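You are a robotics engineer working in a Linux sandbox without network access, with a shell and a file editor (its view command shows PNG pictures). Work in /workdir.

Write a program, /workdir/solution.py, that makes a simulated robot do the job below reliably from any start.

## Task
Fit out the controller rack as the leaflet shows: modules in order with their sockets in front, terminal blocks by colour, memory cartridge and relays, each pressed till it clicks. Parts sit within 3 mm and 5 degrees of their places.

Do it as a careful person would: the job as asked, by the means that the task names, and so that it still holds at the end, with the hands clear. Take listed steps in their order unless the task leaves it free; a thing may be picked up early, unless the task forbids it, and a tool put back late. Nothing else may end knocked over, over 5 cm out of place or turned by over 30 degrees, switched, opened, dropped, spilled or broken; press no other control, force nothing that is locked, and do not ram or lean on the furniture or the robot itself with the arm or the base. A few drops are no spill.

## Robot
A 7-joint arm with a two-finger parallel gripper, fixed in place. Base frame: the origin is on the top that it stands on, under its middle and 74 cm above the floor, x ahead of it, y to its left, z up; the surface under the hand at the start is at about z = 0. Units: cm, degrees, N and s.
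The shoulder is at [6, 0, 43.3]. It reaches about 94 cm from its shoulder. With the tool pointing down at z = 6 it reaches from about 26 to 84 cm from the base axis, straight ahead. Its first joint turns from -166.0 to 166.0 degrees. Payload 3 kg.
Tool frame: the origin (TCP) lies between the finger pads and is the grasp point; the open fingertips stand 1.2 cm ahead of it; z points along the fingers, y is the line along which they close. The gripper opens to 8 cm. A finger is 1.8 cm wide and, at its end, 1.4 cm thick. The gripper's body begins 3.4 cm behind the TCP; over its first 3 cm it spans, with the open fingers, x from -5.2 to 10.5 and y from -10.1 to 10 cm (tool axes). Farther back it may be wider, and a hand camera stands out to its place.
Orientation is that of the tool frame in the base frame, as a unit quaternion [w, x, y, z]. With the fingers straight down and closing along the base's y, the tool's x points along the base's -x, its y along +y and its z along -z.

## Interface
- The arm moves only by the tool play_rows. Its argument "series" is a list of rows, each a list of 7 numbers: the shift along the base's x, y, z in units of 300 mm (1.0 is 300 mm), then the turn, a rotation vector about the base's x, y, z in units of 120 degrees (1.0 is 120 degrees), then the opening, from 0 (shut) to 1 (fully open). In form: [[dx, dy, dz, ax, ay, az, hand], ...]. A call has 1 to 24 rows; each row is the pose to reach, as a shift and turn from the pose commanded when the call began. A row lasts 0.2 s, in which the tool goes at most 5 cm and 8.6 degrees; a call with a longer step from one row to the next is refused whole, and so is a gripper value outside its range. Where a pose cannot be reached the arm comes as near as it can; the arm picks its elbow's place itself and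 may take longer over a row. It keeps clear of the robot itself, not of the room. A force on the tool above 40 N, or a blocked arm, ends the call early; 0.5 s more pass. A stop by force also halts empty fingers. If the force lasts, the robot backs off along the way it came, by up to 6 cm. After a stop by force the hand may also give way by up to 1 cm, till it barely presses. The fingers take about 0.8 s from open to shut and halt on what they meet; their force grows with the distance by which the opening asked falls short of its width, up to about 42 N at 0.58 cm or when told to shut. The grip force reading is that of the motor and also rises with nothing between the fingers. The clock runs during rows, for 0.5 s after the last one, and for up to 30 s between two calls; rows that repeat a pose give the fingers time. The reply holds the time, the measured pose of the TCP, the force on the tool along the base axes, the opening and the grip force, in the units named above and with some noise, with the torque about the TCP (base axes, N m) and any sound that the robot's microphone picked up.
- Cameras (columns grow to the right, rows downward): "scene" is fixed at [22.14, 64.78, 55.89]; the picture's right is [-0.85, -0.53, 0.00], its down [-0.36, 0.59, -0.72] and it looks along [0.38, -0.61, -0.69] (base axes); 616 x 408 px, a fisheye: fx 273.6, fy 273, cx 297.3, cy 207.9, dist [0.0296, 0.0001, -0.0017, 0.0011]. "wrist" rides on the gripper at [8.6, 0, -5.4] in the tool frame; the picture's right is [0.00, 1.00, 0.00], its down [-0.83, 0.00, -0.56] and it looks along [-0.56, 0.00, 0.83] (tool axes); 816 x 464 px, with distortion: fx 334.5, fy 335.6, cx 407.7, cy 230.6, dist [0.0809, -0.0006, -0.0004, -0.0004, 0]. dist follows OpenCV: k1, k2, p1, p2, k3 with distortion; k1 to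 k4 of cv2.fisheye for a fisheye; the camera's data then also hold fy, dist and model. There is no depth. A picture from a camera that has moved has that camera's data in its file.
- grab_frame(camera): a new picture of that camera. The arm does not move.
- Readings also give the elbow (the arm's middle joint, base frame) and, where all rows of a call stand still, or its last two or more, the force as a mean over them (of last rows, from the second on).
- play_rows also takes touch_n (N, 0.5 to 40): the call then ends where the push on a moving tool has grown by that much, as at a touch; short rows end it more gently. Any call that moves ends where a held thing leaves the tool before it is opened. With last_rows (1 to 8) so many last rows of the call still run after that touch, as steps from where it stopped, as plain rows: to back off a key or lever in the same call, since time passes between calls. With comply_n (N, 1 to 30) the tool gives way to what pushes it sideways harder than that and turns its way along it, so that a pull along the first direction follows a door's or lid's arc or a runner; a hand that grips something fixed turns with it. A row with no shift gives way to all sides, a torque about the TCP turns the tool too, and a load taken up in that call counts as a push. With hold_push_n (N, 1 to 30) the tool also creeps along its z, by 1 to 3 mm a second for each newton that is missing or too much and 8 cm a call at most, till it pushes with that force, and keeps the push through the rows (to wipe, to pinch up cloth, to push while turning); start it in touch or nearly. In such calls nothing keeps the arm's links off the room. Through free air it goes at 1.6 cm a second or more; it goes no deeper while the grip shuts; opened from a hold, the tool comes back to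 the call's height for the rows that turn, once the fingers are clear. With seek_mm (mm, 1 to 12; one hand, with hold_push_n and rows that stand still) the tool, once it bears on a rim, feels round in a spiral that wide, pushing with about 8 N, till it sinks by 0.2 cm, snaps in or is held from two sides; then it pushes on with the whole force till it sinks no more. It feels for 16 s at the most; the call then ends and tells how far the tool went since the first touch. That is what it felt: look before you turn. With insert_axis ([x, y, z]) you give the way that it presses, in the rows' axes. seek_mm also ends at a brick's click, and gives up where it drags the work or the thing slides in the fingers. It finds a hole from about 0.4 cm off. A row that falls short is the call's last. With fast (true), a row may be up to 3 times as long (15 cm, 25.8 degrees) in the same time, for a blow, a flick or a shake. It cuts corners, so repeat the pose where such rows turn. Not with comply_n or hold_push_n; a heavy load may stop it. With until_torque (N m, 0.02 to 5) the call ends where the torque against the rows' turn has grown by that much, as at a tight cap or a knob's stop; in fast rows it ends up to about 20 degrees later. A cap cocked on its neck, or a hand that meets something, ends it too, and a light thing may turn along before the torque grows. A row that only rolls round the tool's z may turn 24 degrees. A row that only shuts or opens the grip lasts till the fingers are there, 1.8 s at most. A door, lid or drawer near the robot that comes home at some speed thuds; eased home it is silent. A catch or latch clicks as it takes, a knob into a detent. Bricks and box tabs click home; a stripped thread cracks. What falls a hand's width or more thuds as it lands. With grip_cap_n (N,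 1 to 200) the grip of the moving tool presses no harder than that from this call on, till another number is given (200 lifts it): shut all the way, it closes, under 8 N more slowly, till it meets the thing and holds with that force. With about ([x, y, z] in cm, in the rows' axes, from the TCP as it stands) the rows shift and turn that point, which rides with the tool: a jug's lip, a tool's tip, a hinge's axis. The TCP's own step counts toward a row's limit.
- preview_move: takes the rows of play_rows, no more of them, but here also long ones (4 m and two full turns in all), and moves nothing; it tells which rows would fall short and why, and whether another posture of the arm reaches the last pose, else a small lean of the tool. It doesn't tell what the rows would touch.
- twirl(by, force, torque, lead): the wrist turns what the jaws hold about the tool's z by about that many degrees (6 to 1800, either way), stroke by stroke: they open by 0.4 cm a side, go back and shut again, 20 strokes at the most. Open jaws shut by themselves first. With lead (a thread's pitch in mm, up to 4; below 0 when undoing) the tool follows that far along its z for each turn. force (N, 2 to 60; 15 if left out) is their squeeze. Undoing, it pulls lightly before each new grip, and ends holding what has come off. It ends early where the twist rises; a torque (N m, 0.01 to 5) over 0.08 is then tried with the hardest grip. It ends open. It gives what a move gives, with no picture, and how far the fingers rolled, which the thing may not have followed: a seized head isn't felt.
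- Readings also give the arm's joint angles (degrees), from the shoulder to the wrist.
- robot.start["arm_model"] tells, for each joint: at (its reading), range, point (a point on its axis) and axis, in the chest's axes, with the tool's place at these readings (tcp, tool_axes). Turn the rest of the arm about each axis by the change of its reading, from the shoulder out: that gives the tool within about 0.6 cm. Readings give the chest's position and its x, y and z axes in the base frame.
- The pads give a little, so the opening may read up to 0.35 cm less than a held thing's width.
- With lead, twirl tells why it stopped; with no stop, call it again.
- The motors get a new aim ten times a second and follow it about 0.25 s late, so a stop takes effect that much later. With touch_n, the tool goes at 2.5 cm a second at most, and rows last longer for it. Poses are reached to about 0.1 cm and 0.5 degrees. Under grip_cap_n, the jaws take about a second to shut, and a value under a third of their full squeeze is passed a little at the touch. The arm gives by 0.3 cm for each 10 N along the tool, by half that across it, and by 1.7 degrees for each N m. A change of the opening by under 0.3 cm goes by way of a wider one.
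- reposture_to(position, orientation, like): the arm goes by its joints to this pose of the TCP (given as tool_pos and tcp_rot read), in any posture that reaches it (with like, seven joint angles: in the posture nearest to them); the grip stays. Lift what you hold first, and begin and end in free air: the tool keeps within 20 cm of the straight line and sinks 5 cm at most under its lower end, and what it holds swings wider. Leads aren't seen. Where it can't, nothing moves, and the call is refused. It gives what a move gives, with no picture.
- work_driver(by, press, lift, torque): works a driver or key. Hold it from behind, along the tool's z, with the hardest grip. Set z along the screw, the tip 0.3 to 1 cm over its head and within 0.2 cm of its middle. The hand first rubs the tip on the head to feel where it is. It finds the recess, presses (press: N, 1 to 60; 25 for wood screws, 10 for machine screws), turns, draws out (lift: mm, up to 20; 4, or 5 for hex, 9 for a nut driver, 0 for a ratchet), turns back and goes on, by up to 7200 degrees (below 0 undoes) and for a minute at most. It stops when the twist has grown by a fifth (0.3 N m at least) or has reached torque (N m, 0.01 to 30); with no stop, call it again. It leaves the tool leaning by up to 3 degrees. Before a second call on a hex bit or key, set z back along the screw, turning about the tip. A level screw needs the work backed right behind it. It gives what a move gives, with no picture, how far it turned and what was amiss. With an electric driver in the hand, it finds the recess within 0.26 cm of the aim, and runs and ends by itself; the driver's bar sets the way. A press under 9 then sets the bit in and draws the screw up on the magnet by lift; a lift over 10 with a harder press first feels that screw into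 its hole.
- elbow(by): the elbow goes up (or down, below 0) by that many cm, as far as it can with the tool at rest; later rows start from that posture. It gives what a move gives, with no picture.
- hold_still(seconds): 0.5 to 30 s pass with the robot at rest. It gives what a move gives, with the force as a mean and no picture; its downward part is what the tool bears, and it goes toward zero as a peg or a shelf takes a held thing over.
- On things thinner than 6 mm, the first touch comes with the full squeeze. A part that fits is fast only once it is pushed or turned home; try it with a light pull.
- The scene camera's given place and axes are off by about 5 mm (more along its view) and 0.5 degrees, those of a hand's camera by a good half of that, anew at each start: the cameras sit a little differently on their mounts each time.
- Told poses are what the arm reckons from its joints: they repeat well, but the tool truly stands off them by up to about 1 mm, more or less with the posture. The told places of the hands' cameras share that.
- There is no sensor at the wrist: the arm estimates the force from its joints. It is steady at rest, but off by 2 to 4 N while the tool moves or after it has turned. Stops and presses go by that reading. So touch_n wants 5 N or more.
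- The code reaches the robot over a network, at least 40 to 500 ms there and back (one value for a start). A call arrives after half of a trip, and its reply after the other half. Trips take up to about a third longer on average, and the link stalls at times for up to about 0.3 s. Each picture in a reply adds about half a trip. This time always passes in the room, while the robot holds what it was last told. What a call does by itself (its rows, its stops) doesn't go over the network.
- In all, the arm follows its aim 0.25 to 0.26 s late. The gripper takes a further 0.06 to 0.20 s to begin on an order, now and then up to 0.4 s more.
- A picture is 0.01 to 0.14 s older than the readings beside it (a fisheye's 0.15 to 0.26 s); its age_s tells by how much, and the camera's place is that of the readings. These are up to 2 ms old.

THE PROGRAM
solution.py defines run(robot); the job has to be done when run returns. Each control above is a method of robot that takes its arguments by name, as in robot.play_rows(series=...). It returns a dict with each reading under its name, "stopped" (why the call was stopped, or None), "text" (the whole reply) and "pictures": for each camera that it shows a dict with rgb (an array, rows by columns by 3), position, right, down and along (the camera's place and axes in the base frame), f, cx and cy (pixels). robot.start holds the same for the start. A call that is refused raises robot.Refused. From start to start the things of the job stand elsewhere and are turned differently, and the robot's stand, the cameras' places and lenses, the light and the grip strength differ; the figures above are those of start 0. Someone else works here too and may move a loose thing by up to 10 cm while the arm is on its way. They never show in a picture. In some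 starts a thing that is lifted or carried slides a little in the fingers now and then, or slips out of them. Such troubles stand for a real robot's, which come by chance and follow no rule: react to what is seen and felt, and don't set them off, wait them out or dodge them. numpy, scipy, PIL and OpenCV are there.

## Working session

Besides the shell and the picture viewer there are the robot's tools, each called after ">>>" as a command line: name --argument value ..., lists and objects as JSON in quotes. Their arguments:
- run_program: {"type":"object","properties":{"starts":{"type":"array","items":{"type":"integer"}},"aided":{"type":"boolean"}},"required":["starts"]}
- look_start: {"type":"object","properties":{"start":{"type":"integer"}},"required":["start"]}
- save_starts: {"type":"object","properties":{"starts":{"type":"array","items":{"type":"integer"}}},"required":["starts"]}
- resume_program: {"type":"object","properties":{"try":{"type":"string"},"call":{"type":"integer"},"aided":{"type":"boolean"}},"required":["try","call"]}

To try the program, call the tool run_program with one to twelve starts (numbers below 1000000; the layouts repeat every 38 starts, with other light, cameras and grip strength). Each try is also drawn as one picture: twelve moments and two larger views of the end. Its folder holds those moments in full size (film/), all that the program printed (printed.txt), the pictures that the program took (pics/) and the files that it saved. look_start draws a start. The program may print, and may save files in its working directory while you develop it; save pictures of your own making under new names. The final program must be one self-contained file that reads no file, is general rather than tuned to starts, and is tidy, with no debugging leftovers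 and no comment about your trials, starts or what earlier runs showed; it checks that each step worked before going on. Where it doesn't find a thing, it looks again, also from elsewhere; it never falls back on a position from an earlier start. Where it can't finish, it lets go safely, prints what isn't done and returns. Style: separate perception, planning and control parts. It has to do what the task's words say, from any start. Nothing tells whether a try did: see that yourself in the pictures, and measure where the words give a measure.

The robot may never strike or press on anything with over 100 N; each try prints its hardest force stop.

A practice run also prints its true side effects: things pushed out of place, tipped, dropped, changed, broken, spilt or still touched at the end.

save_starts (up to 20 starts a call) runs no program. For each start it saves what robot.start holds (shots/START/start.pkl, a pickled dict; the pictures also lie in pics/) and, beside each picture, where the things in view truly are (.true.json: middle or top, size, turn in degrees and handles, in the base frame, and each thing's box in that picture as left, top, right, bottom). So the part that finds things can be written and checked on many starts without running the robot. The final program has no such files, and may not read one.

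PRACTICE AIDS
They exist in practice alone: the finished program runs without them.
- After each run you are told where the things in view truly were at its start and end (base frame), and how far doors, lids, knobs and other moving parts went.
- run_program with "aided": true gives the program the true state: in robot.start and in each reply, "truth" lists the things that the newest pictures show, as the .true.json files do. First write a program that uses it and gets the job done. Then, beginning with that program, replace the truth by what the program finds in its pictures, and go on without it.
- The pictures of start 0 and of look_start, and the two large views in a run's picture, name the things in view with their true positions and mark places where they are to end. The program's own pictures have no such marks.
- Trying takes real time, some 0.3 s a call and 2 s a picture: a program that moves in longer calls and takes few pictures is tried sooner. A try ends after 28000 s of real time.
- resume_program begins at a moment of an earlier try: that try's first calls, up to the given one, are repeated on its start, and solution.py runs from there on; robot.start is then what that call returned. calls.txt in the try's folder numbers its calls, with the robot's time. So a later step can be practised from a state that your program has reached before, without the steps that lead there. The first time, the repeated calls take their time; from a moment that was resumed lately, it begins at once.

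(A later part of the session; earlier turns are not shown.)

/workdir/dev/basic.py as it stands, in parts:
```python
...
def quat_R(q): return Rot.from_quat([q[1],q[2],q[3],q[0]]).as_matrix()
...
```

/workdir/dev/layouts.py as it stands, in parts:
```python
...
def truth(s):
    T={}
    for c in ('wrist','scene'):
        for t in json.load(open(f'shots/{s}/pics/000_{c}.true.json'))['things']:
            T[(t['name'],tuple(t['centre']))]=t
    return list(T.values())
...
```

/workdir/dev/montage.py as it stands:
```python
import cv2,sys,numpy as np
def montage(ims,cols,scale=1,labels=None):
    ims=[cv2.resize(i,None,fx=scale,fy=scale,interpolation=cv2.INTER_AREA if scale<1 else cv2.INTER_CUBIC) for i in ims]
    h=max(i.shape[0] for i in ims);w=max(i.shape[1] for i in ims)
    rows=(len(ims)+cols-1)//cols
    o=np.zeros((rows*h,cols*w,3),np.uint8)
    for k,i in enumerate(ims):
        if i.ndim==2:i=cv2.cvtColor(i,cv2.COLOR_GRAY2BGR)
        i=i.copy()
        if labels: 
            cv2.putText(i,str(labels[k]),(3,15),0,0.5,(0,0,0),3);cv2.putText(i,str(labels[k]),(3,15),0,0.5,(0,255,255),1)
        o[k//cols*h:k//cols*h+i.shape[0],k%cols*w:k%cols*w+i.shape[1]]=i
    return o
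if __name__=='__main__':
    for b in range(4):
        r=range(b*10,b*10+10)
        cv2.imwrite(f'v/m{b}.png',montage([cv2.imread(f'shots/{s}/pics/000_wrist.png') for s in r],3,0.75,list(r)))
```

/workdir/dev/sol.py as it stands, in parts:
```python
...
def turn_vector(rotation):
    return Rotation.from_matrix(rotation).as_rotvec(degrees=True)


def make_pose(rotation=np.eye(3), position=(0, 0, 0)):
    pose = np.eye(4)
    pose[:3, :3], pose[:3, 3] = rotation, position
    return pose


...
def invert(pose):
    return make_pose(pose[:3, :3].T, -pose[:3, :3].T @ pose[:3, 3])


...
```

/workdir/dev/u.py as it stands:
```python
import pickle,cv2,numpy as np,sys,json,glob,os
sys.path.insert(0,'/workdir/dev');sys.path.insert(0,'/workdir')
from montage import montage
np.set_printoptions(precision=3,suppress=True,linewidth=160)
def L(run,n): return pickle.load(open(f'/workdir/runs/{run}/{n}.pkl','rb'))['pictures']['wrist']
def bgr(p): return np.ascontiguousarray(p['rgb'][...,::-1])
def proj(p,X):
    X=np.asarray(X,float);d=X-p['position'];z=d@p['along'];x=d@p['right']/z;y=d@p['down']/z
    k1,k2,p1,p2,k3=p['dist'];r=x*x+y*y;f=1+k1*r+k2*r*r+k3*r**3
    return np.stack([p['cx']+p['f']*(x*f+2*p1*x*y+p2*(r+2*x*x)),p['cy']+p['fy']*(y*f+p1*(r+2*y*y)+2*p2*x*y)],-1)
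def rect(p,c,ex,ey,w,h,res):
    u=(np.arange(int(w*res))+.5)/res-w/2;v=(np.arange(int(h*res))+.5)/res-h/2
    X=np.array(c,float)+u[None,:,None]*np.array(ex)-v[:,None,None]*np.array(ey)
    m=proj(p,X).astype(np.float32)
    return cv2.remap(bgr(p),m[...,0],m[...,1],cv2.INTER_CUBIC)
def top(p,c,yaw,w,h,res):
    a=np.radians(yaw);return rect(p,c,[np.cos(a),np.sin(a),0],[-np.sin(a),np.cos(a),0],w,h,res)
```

View /workdir/v/l0.png

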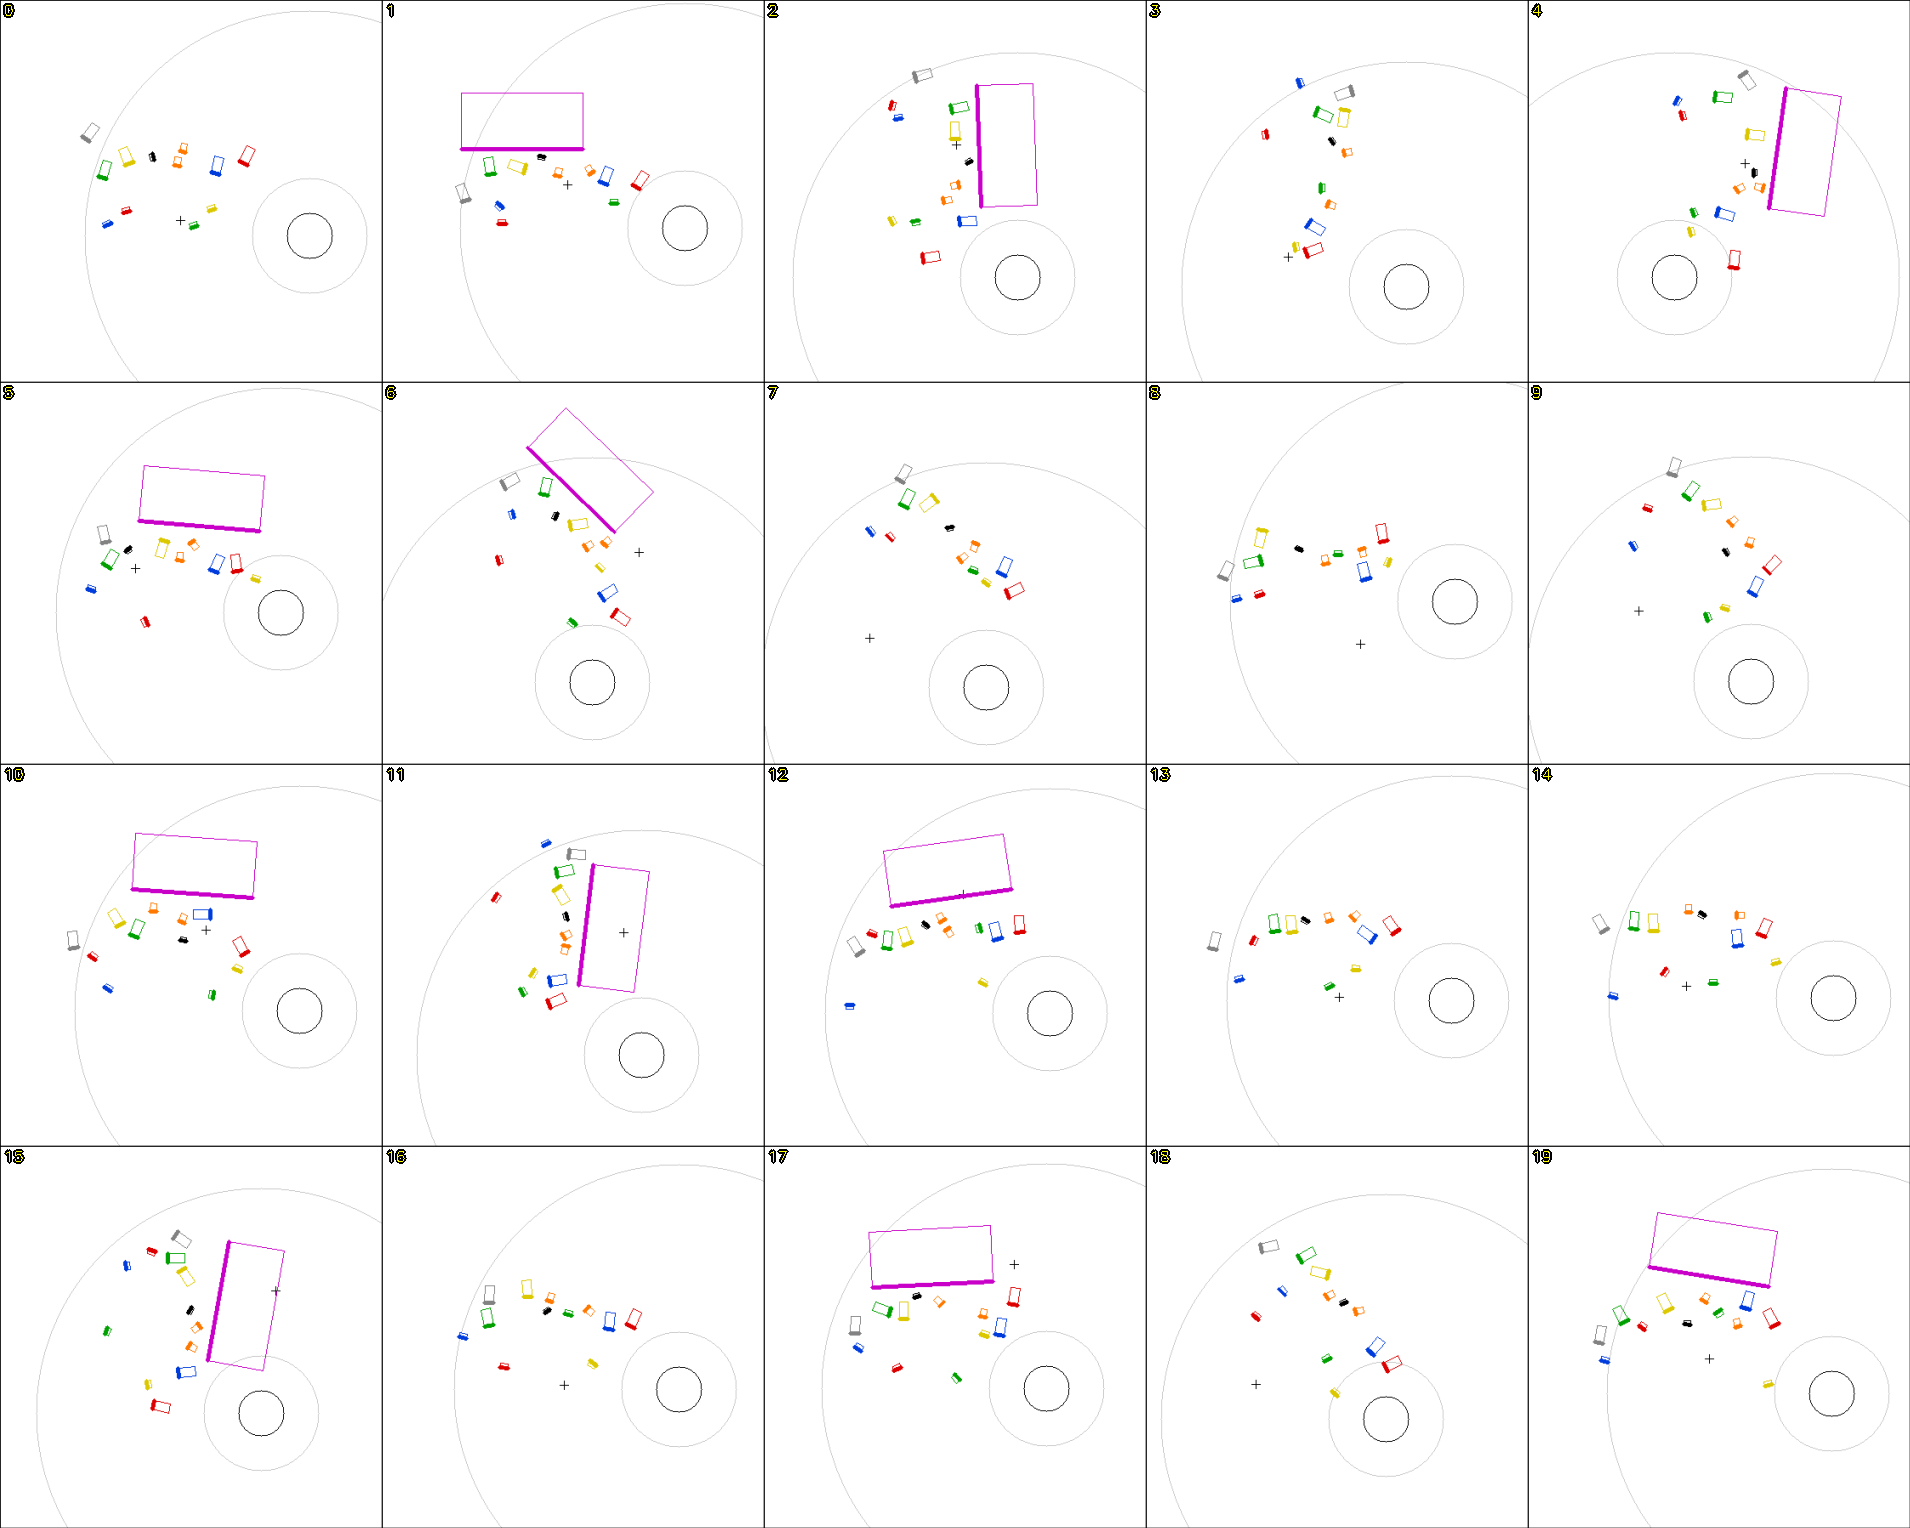

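View /workdir/v/l1.png

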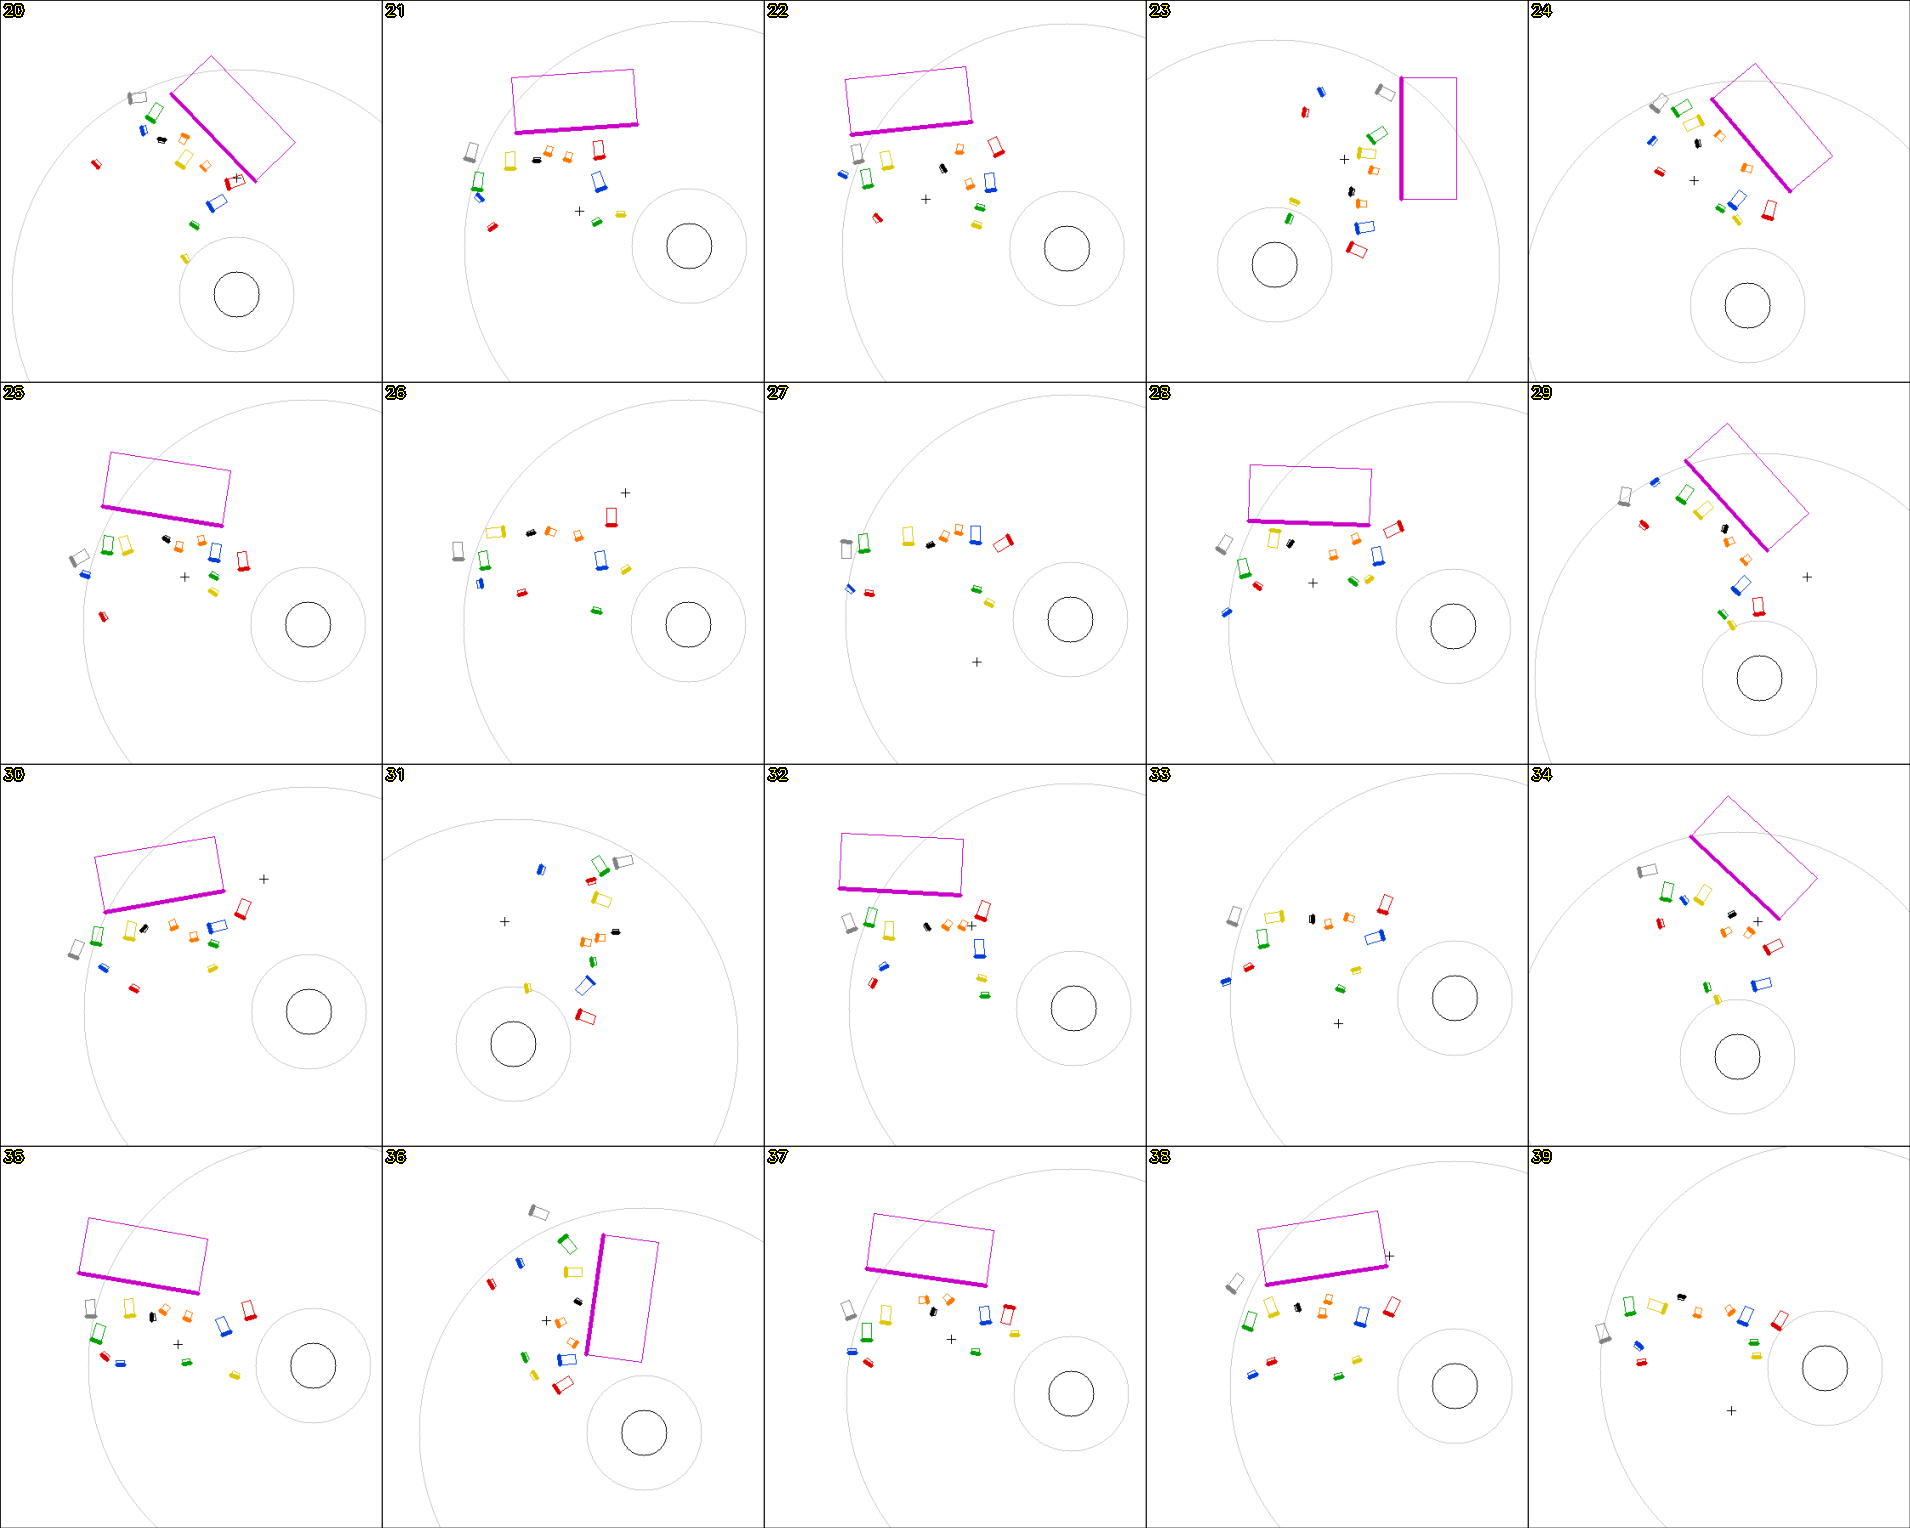

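View /workdir/start0/pics/000_wrist.png

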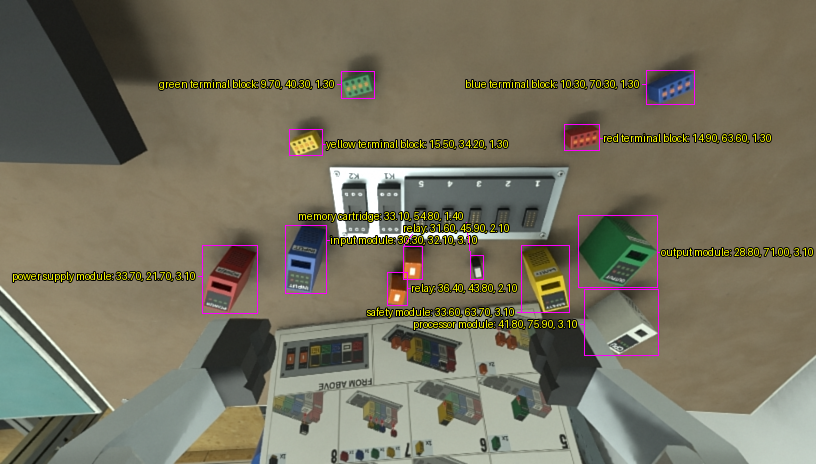

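```bash
cd /workdir; python3 -c "
import sys,pickle;sys.path.insert(0,'dev')
from layouts import truth
for t in truth(0): print(t)
d=pickle.load(open('shots/0/start.pkl','rb'))
print(d['arm_model']); print(d.keys())
for s in range(40):
    d=pickle.load(open(f'shots/{s}/start.pkl','rb')); print(s,d['tool_pos'],d['tcp_rot'],d['joint angles'],d['chest position'],len(truth(s)))
"; ls runs runs/007_start0 v
```

```text
{'name': 'power supply module', 'centre': [33.7, 21.7, 3.1], 'size': [3.2, 5.8, 6.2], 'yaw': -116.0, 'tilt': 0, 'foot_top_z': [0.0, 6.2], 'box': [337, 226, 364, 262]}
{'name': 'processor module', 'centre': [41.8, 75.9, 3.1], 'size': [3.2, 5.8, 6.2], 'yaw': -126.0, 'tilt': 0, 'foot_top_z': [0.0, 6.2], 'box': [152, 394, 193, 437]}
{'name': 'input module', 'centre': [30.3, 32.1, 3.1], 'size': [3.2, 5.8, 6.2], 'yaw': -104.0, 'tilt': 0, 'foot_top_z': [0.0, 6.2], 'box': [329, 261, 361, 299]}
{'name': 'output module', 'centre': [28.8, 71.0, 3.1], 'size': [3.2, 5.8, 6.2], 'yaw': -108.0, 'tilt': 0, 'foot_top_z': [0.0, 6.2], 'box': [223, 420, 266, 461]}
{'name': 'safety module', 'centre': [33.6, 63.7, 3.1], 'size': [3.2, 5.8, 6.2], 'yaw': -68.0, 'tilt': 0, 'foot_top_z': [0.0, 6.2], 'box': [224, 378, 267, 407]}
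{'name': 'red terminal block', 'centre': [14.9, 63.6, 1.3], 'size': [2.7, 1.5, 2.5], 'yaw': -77.0, 'tilt': 0, 'foot_top_z': [0.0, 2.5], 'box': [330, 438, 344, 455]}
{'name': 'blue terminal block', 'centre': [10.3, 70.3, 1.3], 'size': [2.7, 1.5, 2.5], 'yaw': -64.0, 'tilt': 0, 'foot_top_z': [0.0, 2.5], 'box': [335, 480, 349, 498]}
{'name': 'green terminal block', 'centre': [9.7, 40.3, 1.3], 'size': [2.7, 1.5, 2.5], 'yaw': -76.0, 'tilt': 0, 'foot_top_z': [0.0, 2.5], 'box': [407, 345, 419, 361]}
{'name': 'yellow terminal block', 'centre': [15.5, 34.2, 1.3], 'size': [2.7, 1.5, 2.5], 'yaw': -70.0, 'tilt': 0, 'foot_top_z': [0.0, 2.5], 'box': [393, 310, 403, 327]}
{'name': 'memory cartridge', 'centre': [33.1, 54.8, 1.4], 'size': [2.2, 1.2, 2.7], 'yaw': 14.0, 'tilt': 0, 'foot_top_z': [0.0, 2.7], 'box': [271, 355, 284, 366]}
{'name': 'relay', 'centre': [31.6, 45.9, 2.1], 'size': [2.2, 2.8, 4.1], 'yaw': -95.0, 'tilt': 0, 'foot_top_z': [0.0, 4.1], 'box': [298, 317, 316, 338]}
{'name': 'relay', 'centre': [36.4, 43.8, 2.1], 'size': [2.2, 2.8, 4.1], 'yaw': -101.0, 'tilt': 0, 'foot_top_z': [0.0, 4.1], 'box': [285, 299, 302, 319]}
{'at': [77.51, -6.05, 6.01, 144.65, 0.86, 41.36, 82.81], 'range': [[-164.0, 164.0], [-99.0, 99.0], [-164.0, 164.0], [6.0, 174.0], [-164.0, 164.0], [-33.0, 179.0], [-209.0, 119.0]], 'point': [[6.0, 0.0, 0.0], [6.0, 0.0, 0.0], [5.28, -3.25, 31.43], [6.2, 4.9, 32.29], [10.03, 36.24, 8.93], [10.03, 36.24, 8.93], [11.14, 44.97, -1.77]], 'axis': [[0.0, 0.0, 1.0], [-0.9763, 0.2163, 0.0], [-0.0228, -0.1029, 0.9944], [-0.9935, 0.1133, -0.011], [0.0831, 0.6557, -0.7504], [-0.9922, 0.1245, -0.0012], [0.0012, 0.0, -1.0]], 'slides': [False, False, False, False, False, False, False], 'tcp': [11.15, 44.97, -11.77], 'tool_axes': [[-1.0, -0.0006, -0.0012], [-0.0006, 1.0, 0.0],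 [0.0012, 0.0, -1.0]]}
dict_keys(['stopped', 'text', 'time_s', 'tool_pos', 'tcp_rot', 'contact_force', 'wrist_torque', 'opening', 'grasp_force', 'joint angles', 'elbow', 'chest position', 'chest axes', 'pictures', 'arm_model'])
0 [11.17, 44.96, 31.55] [0.001, 0.0, 1.0, 0.0] [77.5, -6.1, 6.0, 144.7, 0.9, 41.4, 82.8] [-0.02, 0.0, 43.28] 12
1 [21.12, 40.79, 33.25] [0.0, 0.0, 1.0, 0.0] [68.5, -10.9, 1.2, 147.0, 0.3, 43.9, 69.4] [-0.01, -0.01, 43.29] 12
2 [51.85, 21.04, 32.94] [-0.001, 0.002, 1.0, 0.002] [22.6, 0.6, 2.0, 134.1, 0.3, 45.3, 24.6] [-0.02, -0.01, 43.3] 13
3 [16.45, 40.81, 33.25] [0.0, 0.0, 1.0, 0.0] [74.2, -13.2, 1.5, 149.4, 0.5, 43.8, 75.2] [-0.01, 0.02, 43.31] 12
4 [45.45, -24.5, 32.19] [0.0, 0.0, 1.0, 0.0] [-31.5, -4.9, -0.3, 142.2, 0.0, 42.8, -31.8] [0.01, -0.0, 43.29] 13
5 [21.39, 50.25, 24.23] [0.0, 0.0, 1.0, 0.0] [72.0, 13.5, 0.9, 132.4, -0.4, 34.1, 73.3] [-0.03, 0.02, 43.33] 12
6 [50.87, -16.23, 29.51] [0.0, -0.001, 1.0, 0.0] [-19.5, 0.1, -0.4, 140.9, 0.0, 39.0, -20.0] [-0.01, 0.0, 43.31] 13
7 [23.16, 40.09, 28.98] [0.0, -0.001, 1.0, 0.0] [63.5, -5.4, 3.3, 148.7, 0.5, 36.7, 66.4] [0.02, 0.01, 43.3] 12
8 [-8.72, 32.47, 24.1] [0.0, 0.0, 1.0, 0.001] [41.6, -47.6, 84.4, 158.3, 66.8, 53.1, 69.0] [-0.01, 0.01, 43.3] 12
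9 [30.36, 39.01, 31.34] [0.0, 0.0, 1.0, 0.0] [55.7, -4.7, 2.4, 143.4, 0.3, 41.2, 57.8] [0.01, -0.0, 43.29] 12
10 [33.8, 32.32, 33.03] [0.0, 0.0, 1.0, 0.0] [47.9, -12.1, 1.5, 148.7, 0.4, 43.4, 49.0] [-0.0, -0.01, 43.3] 13
11 [48.14, 6.16, 30.33] [0.0, 0.001, 1.0, 0.0] [6.0, -8.9, 2.4, 150.1, 0.6, 38.8, 8.0] [0.01, 0.01, 43.3] 13
12 [47.15, 30.11, 27.95] [0.0, 0.0, 1.0, 0.0] [36.0, 6.8, 0.2, 134.9, -0.1, 38.3, 36.2] [0.0, -0.01, 43.29] 13
13 [7.23, 38.81, 31.64] [0.0, 0.002, 1.0, 0.0] [73.3, -17.6, 15.7, 155.9, 7.1, 41.3, 83.1] [-0.0, 0.02, 43.3] 12
14 [10.22, 50.9, 33.33] [0.0, 0.0, 1.0, 0.0] [85.1, 1.2, 0.2, 132.8, 0.0, 46.1, 85.3] [-0.02, -0.02, 43.32] 12
15 [48.3, -4.79, 30.83] [0.001, 0.0, 1.0, 0.0] [8.1, -9.9, -14.9, 149.9, -3.9, 39.6, -3.6] [0.0, -0.02, 43.3] 13
16 [7.59, 39.46, 25.05] [0.0, 0.0, 1.0, 0.0] [68.3, -6.0, 20.2, 157.1, 4.3, 28.6, 84.7] [-0.01, 0.01, 43.31] 12
17 [49.11, 11.15, 29.33] [0.0, 0.001, 1.0, 0.0] [12.2, -4.5, 2.4, 146.9, 0.3, 37.6, 14.4] [0.02, 0.01, 43.31] 13
18 [18.31, 44.93, 24.78] [0.0, -0.001, 1.0, 0.0] [74.6, 4.8, 0.0, 144.1, 0.0, 31.1, 74.6] [-0.01, 0.01, 43.28] 12
19 [18.11, 42.49, 30.14] [0.0, 0.0, 1.0, 0.0] [71.4, -6.0, 2.7, 147.2, 0.5, 38.8, 73.8] [0.01, 0.0, 43.3] 13
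20 [46.43, -0.23, 31.36] [0.0, -0.001, 1.0, 0.0] [-0.3, -13.8, 0.0, 153.4, 0.0, 40.4, -0.4] [0.0, 0.0, 43.3] 13
21 [18.28, 38.1, 26.27] [0.0, 0.001, 1.0, 0.0] [71.4, -6.9, 0.8, 156.0, 0.2, 30.9, 72.1] [0.02, -0.01, 43.3] 13
22 [23.05, 48.99, 30.93] [0.0, -0.001, 1.0, 0.0] [70.7, 4.8, 0.1, 132.3, 0.0, 42.9, 70.7] [0.0, -0.01, 43.3] 13
23 [42.5, -24.11, 26.12] [0.0, 0.0, 1.0, 0.0] [-33.4, -1.1, 0.0, 149.2, 0.0, 31.9, -33.4] [0.01, -0.0, 43.29] 13
24 [49.27, 18.53, 31.59] [0.0, 0.0, 1.0, 0.0] [22.4, -3.3, 0.8, 141.3, 0.1, 42.0, 23.1] [-0.0, 0.03, 43.3] 13
25 [22.67, 42.91, 28.91] [0.0, 0.0, 1.0, 0.0] [67.6, -1.6, 1.1, 144.2, 0.0, 37.3, 68.7] [-0.0, 0.02, 43.3] 13
26 [51.54, 21.82, 29.53] [0.0, -0.001, 1.0, 0.0] [25.2, 4.3, 0.5, 135.5, 0.0, 40.2, 25.6] [0.0, 0.0, 43.31] 12
27 [-8.82, 32.4, 30.07] [-0.001, 0.002, 1.0, 0.0] [50.4, -49.7, 69.7, 157.9, 55.8, 60.1, 74.5] [-0.0, 0.0, 43.31] 12
28 [21.17, 48.51, 30.57] [0.0, 0.0, 1.0, 0.0] [70.9, 3.6, 1.7, 134.4, -0.2, 42.0, 72.7] [-0.01, -0.01, 43.29] 13
29 [41.05, -16.68, 31.07] [0.0, 0.0, 1.0, 0.0] [-25.8, -16.3, 0.3, 156.4, 0.1, 39.9, -25.6] [0.01, -0.0, 43.31] 13
30 [51.66, 15.4, 27.45] [0.001, 0.0, 1.0, 0.0] [18.5, 3.4, 0.1, 140.6, 0.0, 35.9, 18.6] [0.01, 0.01, 43.29] 13
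31 [48.45, 3.02, 29.64] [0.001, 0.001, 1.0, 0.0] [1.5, -8.0, 2.7, 150.4, 0.7, 37.4, 3.7] [-0.01, 0.0, 43.31] 12
32 [34.6, 35.26, 31.26] [0.0, 0.0, 1.0, 0.0] [47.7, -5.5, 3.3, 144.5, 0.5, 40.9, 50.6] [0.02, -0.0, 43.29] 13
33 [-2.89, 40.36, 28.11] [0.0, 0.0, 1.0, 0.001] [56.4, -11.3, 48.0, 152.8, 14.4, 35.6, 92.0] [-0.01, 0.02, 43.3] 12
34 [52.83, -7.1, 24.1] [0.0, 0.0, 1.0, -0.001] [-12.5, 6.9, 3.8, 142.6, -1.0, 30.5, -7.8] [0.01, -0.0, 43.3] 13
35 [13.17, 46.81, 31.66] [0.0, 0.0, 1.0, -0.001] [77.1, -2.8, 4.2, 140.6, 0.3, 42.3, 81.1] [0.0, 0.01, 43.3] 13
36 [44.63, 33.86, 32.28] [0.0, 0.001, 1.0, 0.001] [40.8, 2.6, 0.4, 132.8, 0.0, 44.6, 41.3] [-0.0, -0.01, 43.3] 13
37 [24.89, 41.62, 29.58] [0.0, 0.0, 1.0, 0.0] [63.8, -2.9, 1.8, 144.6, 0.1, 38.4, 65.5] [0.01, 0.01, 43.31] 13
38 [51.2, 22.61, 30.12] [0.0, 0.0, 1.0, 0.0] [25.7, 3.7, 0.8, 135.2, -0.1, 41.1, 26.7] [0.0, 0.0, 43.29] 13
39 [-8.78, 32.44, 34.91] [0.0, 0.0, 1.0, 0.001] [54.2, -52.1, 60.5, 155.7, 48.5, 66.4, 77.2] [-0.01, -0.0, 43.32] 12
runs:
002_start1
004_start0
005_start0
006_start0
007_start0

runs/007_start0:
calls.txt
film
film.png
input_in.pkl
input_post.pkl
input_pre.pkl
pics
power_in.pkl
power_post.pkl
power_pre.pkl
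printed.txt
red_in.pkl
red_post.pkl
red_pre.pkl
relay_in.pkl
relay_post.pkl
relay_pre.pkl
solution.py

v:
a.png
b.png
l0.png
l1.png
m0.png
m1.png
m2.png
m3.png
```

```bash
cd /workdir/dev; python3 -c "
from u import *
from sol import *
from basic import quat_R
for n in ['r0','r1','r2','r3','r4','r5','r6','r7']:
    d=pickle.load(open(f'../runs/005_start0/{n}.pkl','rb'));p=d['pictures']['wrist'];s=d['state']
    T=make_pose(quat_R(s['tcp_rot']),s['tool_pos']);C=make_pose(np.column_stack([p[k] for k in ('right','down','along')]),p['position'])
    M=invert(T)@C
    print(list(p['right']),list(p['position']),s['tcp_rot'],M[:3,3],turn_vector(M[:3,:3]))
print({k:v for k,v in p.items() if k!='rgb'}); print(d.keys()); print(d['text'])
"; head -c 5000 ../runs/007_start0/printed.txt; tail -5 ../runs/007_start0/calls.txt
```

```text
[np.float64(-0.0033), np.float64(1.0), np.float64(-0.0008)] [np.float64(18.73), np.float64(50.06), np.float64(24.52)] [-0.134, -0.002, 0.991, -0.002] [ 8.726  0.056 -5.396] [-27.069 -26.834  87.114]
[np.float64(0.5733), np.float64(0.8193), np.float64(-0.0008)] [np.float64(19.27), np.float64(52.99), np.float64(26.53)] [-0.126, 0.3, 0.945, 0.04] [ 8.734 -0.016 -5.349] [-26.711 -26.771  86.837]
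[np.float64(-0.0003), np.float64(1.0), np.float64(0.0025)] [np.float64(9.18), np.float64(50.08), np.float64(20.32)] [0.088, 0.0, 0.996, 0.002] [ 8.762  0.069 -5.44 ] [-26.58  -26.703  87.071]
[np.float64(-0.7644), np.float64(0.6448), np.float64(0.0021)] [np.float64(18.5), np.float64(44.23), np.float64(26.92)] [-0.078, -0.422, 0.903, -0.035] [ 8.627  0.125 -5.369] [-26.723 -26.818  87.312]
[np.float64(-0.9846), np.float64(-0.1748), np.float64(0.0052)] [np.float64(24.78), np.float64(42.67), np.float64(26.94)] [0.057, 0.764, -0.64, 0.066] [ 8.53   0.054 -5.421] [-26.911 -26.676  87.108]
[np.float64(-0.5017), np.float64(-0.865), np.float64(0.0021)] [np.float64(29.66), np.float64(46.41), np.float64(25.98)] [0.024, 0.962, -0.257, 0.086] [ 8.552  0.015 -5.405] [-26.853 -26.877  87.252]
[np.float64(0.0028), np.float64(-1.0), np.float64(0.0023)] [np.float64(28.26), np.float64(50.12), np.float64(25.52)] [0.0, 0.991, 0.004, 0.132] [ 8.519 -0.038 -5.43 ] [-26.899 -26.801  87.364]
[np.float64(0.0014), np.float64(-1.0), np.float64(0.0005)] [np.float64(34.44), np.float64(50.11), np.float64(23.41)] [0.001, 1.0, 0.002, -0.001] [ 8.539 -0.025 -5.437] [-26.635 -26.835  87.206]
{'position': array([34.44, 50.11, 23.41]), 'right': array([ 0.001, -1.   ,  0.001]), 'down': array([-0.827, -0.001,  0.563]), 'along': array([-0.563, -0.001, -0.827]), 'f': 334.5, 'cx': 407.7, 'cy': 230.6, 'fy': 335.6, 'dist': array([ 0.081, -0.001, -0.   , -0.   ,  0.   ]), 'model': 'radial', 'age_s': 0.03}
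dict_keys(['stopped', 'text', 'taken', 'truth', 'pictures', 'state'])
taken
RP [38, 30, 0, 155, 0, 0, -26] 1.8 time_s: 3.8 | tool_pos: [33.63, 21.67, 11.96] | tcp_rot: [0.0, -0.529, 0.849, 0.0] | contact_force: [-0.4, -1.1, -1.1] | wrist_torque: [-0.03, 0.06, 0.2] | opening: 7.99 | grasp_force: 0.1 | joint angles: [40.5, 17.6, -0.5, 161.3, 7.8, 1.1, -31.6]
power time_s: 7.9 | tool_pos: [33.65, 21.7, 5.0] | tcp_rot: [0.0, -0.529, 0.849, 0.0] | contact_force: [0.0, -0.6, -1.1] | wrist_torque: [0.08, 0.15, 0.24] | opening: 7.99 | grasp_force: 0.0 | joint angles: [37.7, 33.9, 2.1, 155.4, 7.3, -9.3, -31.6]
time_s: 10.0 | tool_pos: [33.66, 21.7, 4.99] | tcp_rot: [0.0, -0.529, 0.849, 0.0] | contact_force: [1.3, 0.4, -0.6] | mean force: [1.08, 0.3, -0.63] | wrist_torque: [-0.05, 0.2, 0.41] | opening: 5.78 | grasp_force: 42.0 | joint angles: [37.6, 33.9, 2.1, 155.4, 7.2, -9.3, -31.6]
time_s: 11.5 | tool_pos: [33.68, 21.65, 16.04] | tcp_rot: [0.0, -0.529, 0.849, 0.0] | contact_force: [-1.0, -0.5, -2.6] | wrist_torque: [0.07, 0.19, 0.15] | opening: 5.78 | grasp_force: 42.2 | joint angles: [44.1, 7.9, -4.9, 163.6, 4.6, 8.6, -29.0]
time_s: 17.3 | tool_pos: [24.05, 60.43, 8.62] | tcp_rot: [0.001, 0.707, -0.707, 0.001] | contact_force: [0.3, -0.2, -3.6] | mean force: [0.08, -0.15, -3.36] | wrist_torque: [0.18, 0.21, 0.22] | opening: 5.78 | grasp_force: 42.6 | joint angles: [71.1, 46.6, 2.2, 104.7, -3.3, 28.8, -14.4]
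0.5499999999999999 [-0.02  0.01  0.65] _force: [-1.2, 0.0, -1.7] | wrist_torque: [0.08, 0.12, 0.21] | opening: 5.78 | grasp_force: 41.4 | : [71.1, 48.8, 2.2, 103.6, -3.5, 27.8, -14.3]
0.29999999999999993 [-0.04 -0.01  0.5 ] _force: [-1.3, -1.9, 2.7] | wrist_torque: [-0.17, 0.16, 0.18] | opening: 5.78 | grasp_force: 41.9 | : [71.1, 49.0, 2.2, 103.4, -3.5, 27.9, -14.3]
0 [-0.07 -0.    0.46] _force: [-1.7, -4.4, 8.0] | wrist_torque: [-0.25, 0.17, 0.11] | opening: 5.78 | grasp_force: 42.0 | : [71.1, 49.1, 2.2, 103.2, -3.5, 28.1, -14.3]
-0.2 [-0.07 -0.    0.34] _force: [-2.8, -6.3, 10.4] | wrist_torque: [-0.27, 0.28, 0.14] | opening: 5.78 | grasp_force: 42.0 | : [71.1, 49.3, 2.2, 103.0, -3.6, 28.2, -14.3]
-0.4 [-0.09 -0.    0.29] _force: [-3.4, -7.4, 12.9] | wrist_torque: [-0.31, 0.28, 0.11] | opening: 5.78 | grasp_force: 41.9 | : [71.1, 49.4, 2.2, 102.9, -3.6, 28.3, -14.3]
-0.6 [-0.05 -0.01  0.02] _force: [-0.6, -5.0, 11.3] | wrist_torque: [-0.34, 0.27, 0.08] | opening: 5.78 | grasp_force: 42.5 | : [71.3, 49.7, 2.1, 103.0, -3.7, 27.6, -14.1] | heard: snap
-0.8 [-0.05 -0.01  0.01] _force: [-4.0, -8.0, 17.2] | wrist_torque: [-0.4, 0.12, 0.11] | opening: 5.78 | grasp_force: 42.2 | : [71.3, 49.7, 2.1, 103.0, -3.7, 27.6, -14.0]
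input time_s: 42.9 | tool_pos: [30.32, 32.07, 4.99] | tcp_rot: [0.001, -0.615, 0.789, -0.001] | contact_force: [-0.3, 0.9, -0.9] | wrist_torque: [-0.15, 0.11, 0.17] | opening: 7.97 | grasp_force: 0.1 | joint angles: [53.1, 35.1, -0.4, 147.5, -0.7, -2.7, -22.5]
time_s: 44.9 | tool_pos: [30.31, 32.07, 5.0] | tcp_rot: [0.001, -0.616, 0.788, -0.001] | contact_force: [-1.0, 0.8, -1.4] | mean force: [-0.97, 0.78, -1.52] | wrist_torque: [-0.11, 0.04, 0.12] | opening: 5.78 | grasp_force: 41.6 | joint angles: [53.2, 35.1, -0.4, 147.5, -0.6, -2.8, -22.4]
time_s: 46.6 | tool_pos: [30.28, 32.01, 16.04] | tcp_rot: [-0.001, -0.615, 0.789, -0.001] | contact_force: [-0.6, 0.2, -4.4] | wrist_torque: [-0.28, -0.05, 0.05] | opening: 5.78 | grasp_force: 42.5 | joint angles: [55.3, 12.5, -2.1, 154.7, 2.0, 12.9, -24.5]
time_s: 51.7 | tool_pos: [24.04, 53.49, 8.58] | tcp_rot: [0.001, -0.706, 0.708, -0.001] | contact_force: [0.6, -0.3, -2.9] | mean force: [0.74, -0.27, -2.62] | wrist_torque: [-0.08, 0.29, 0.23] | opening: 5.78 | grasp_force: 42.1 | joint angles: [68.9, 39.6, 2.1, 119.9, -4.3, 20.5, -15.4]
0.5499999999999999 [-0.05 -0.02  0.65] _force: [-1.7, 1.1, 1.3] | wrist_torque: [0.06, 0.15, 0.02] | opening: 5.78 | grasp_force: 42.0 | : [68.8, 42.0, 2.1, 118.9, -4.4, 19.0, -15.4]
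0.29999999999999993 [-0.07 -0.02  0.49] _force: [-0.8, -0.6, 2.4] | wrist_torque: [-0.12, 0.18, 0.23] | opening: 5.78 | grasp_force: 41.9 | : [68.8, 42.3, 2.1, 118.6, -4.5, 19.2, -15.3]
0 [-0.07 -0.01  0.43] _force: [-3.1, -0.6, 5.8] | wrist_torque: [0.05, 0.27, 0.34] | opening: 5.78 | grasp_force: 41.7 | : [68.7, 42.4, 2.2, 118.6, -4.5, 19.0, -15.5]
-0.2 [-0.06  0.01  0.3 ] _force: [-3.4, -0.2, 10.0] | wrist_torque: [-0.18, 0.4, 0.24] | opening: 5.78 | grasp_force: 42.0 | : [68.3, 42.6, 2.5, 118.5, -4.4, 19.0, -15.7]
-0.4 [-0.06  0.03  0.26] _force: [-1.2, -1.6, 12.9] | wrist_torque: [-0.14, 0.32, 0.25] | opening: 5.78 | grasp_force: 42.2 | : [68.5, 42.6, 2.4, 118.5, -4.4, 18.8, -15.6]
-0.6 [-0.08  0.01 -0.02] _force: [-4.7, -2.5, 13.8] | wrist_torque: [0.08, 0.2, 0.1] | opening: 5.78 | grasp_force: 42.0 | : [68.6, 43.0, 2.2, 118.3, -4.5, 18.8, -15.4] | heard: snap
-0.8 [-0.08  0.   -0.03] _force: [-5.3, -5.3, 18.6] | wrist_torque: [-0.08, 0.03, 0.11] | opening: 5.78 | grasp_force: 42.6 | : [68.9, 43.0, 2.0, 118.2, -4.6, 18.8, -15.2]
red time_s: 77.9 | tool_pos: [14.94, 63.6, 2.01] | tcp_rot: [0.001, 0.783, -0.689 138.6 s grab_frame
90 140.3 s play_rows
91 142.1 s play_rows
92 142.5 s grab_frame
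93 144.1 s play_rows
```

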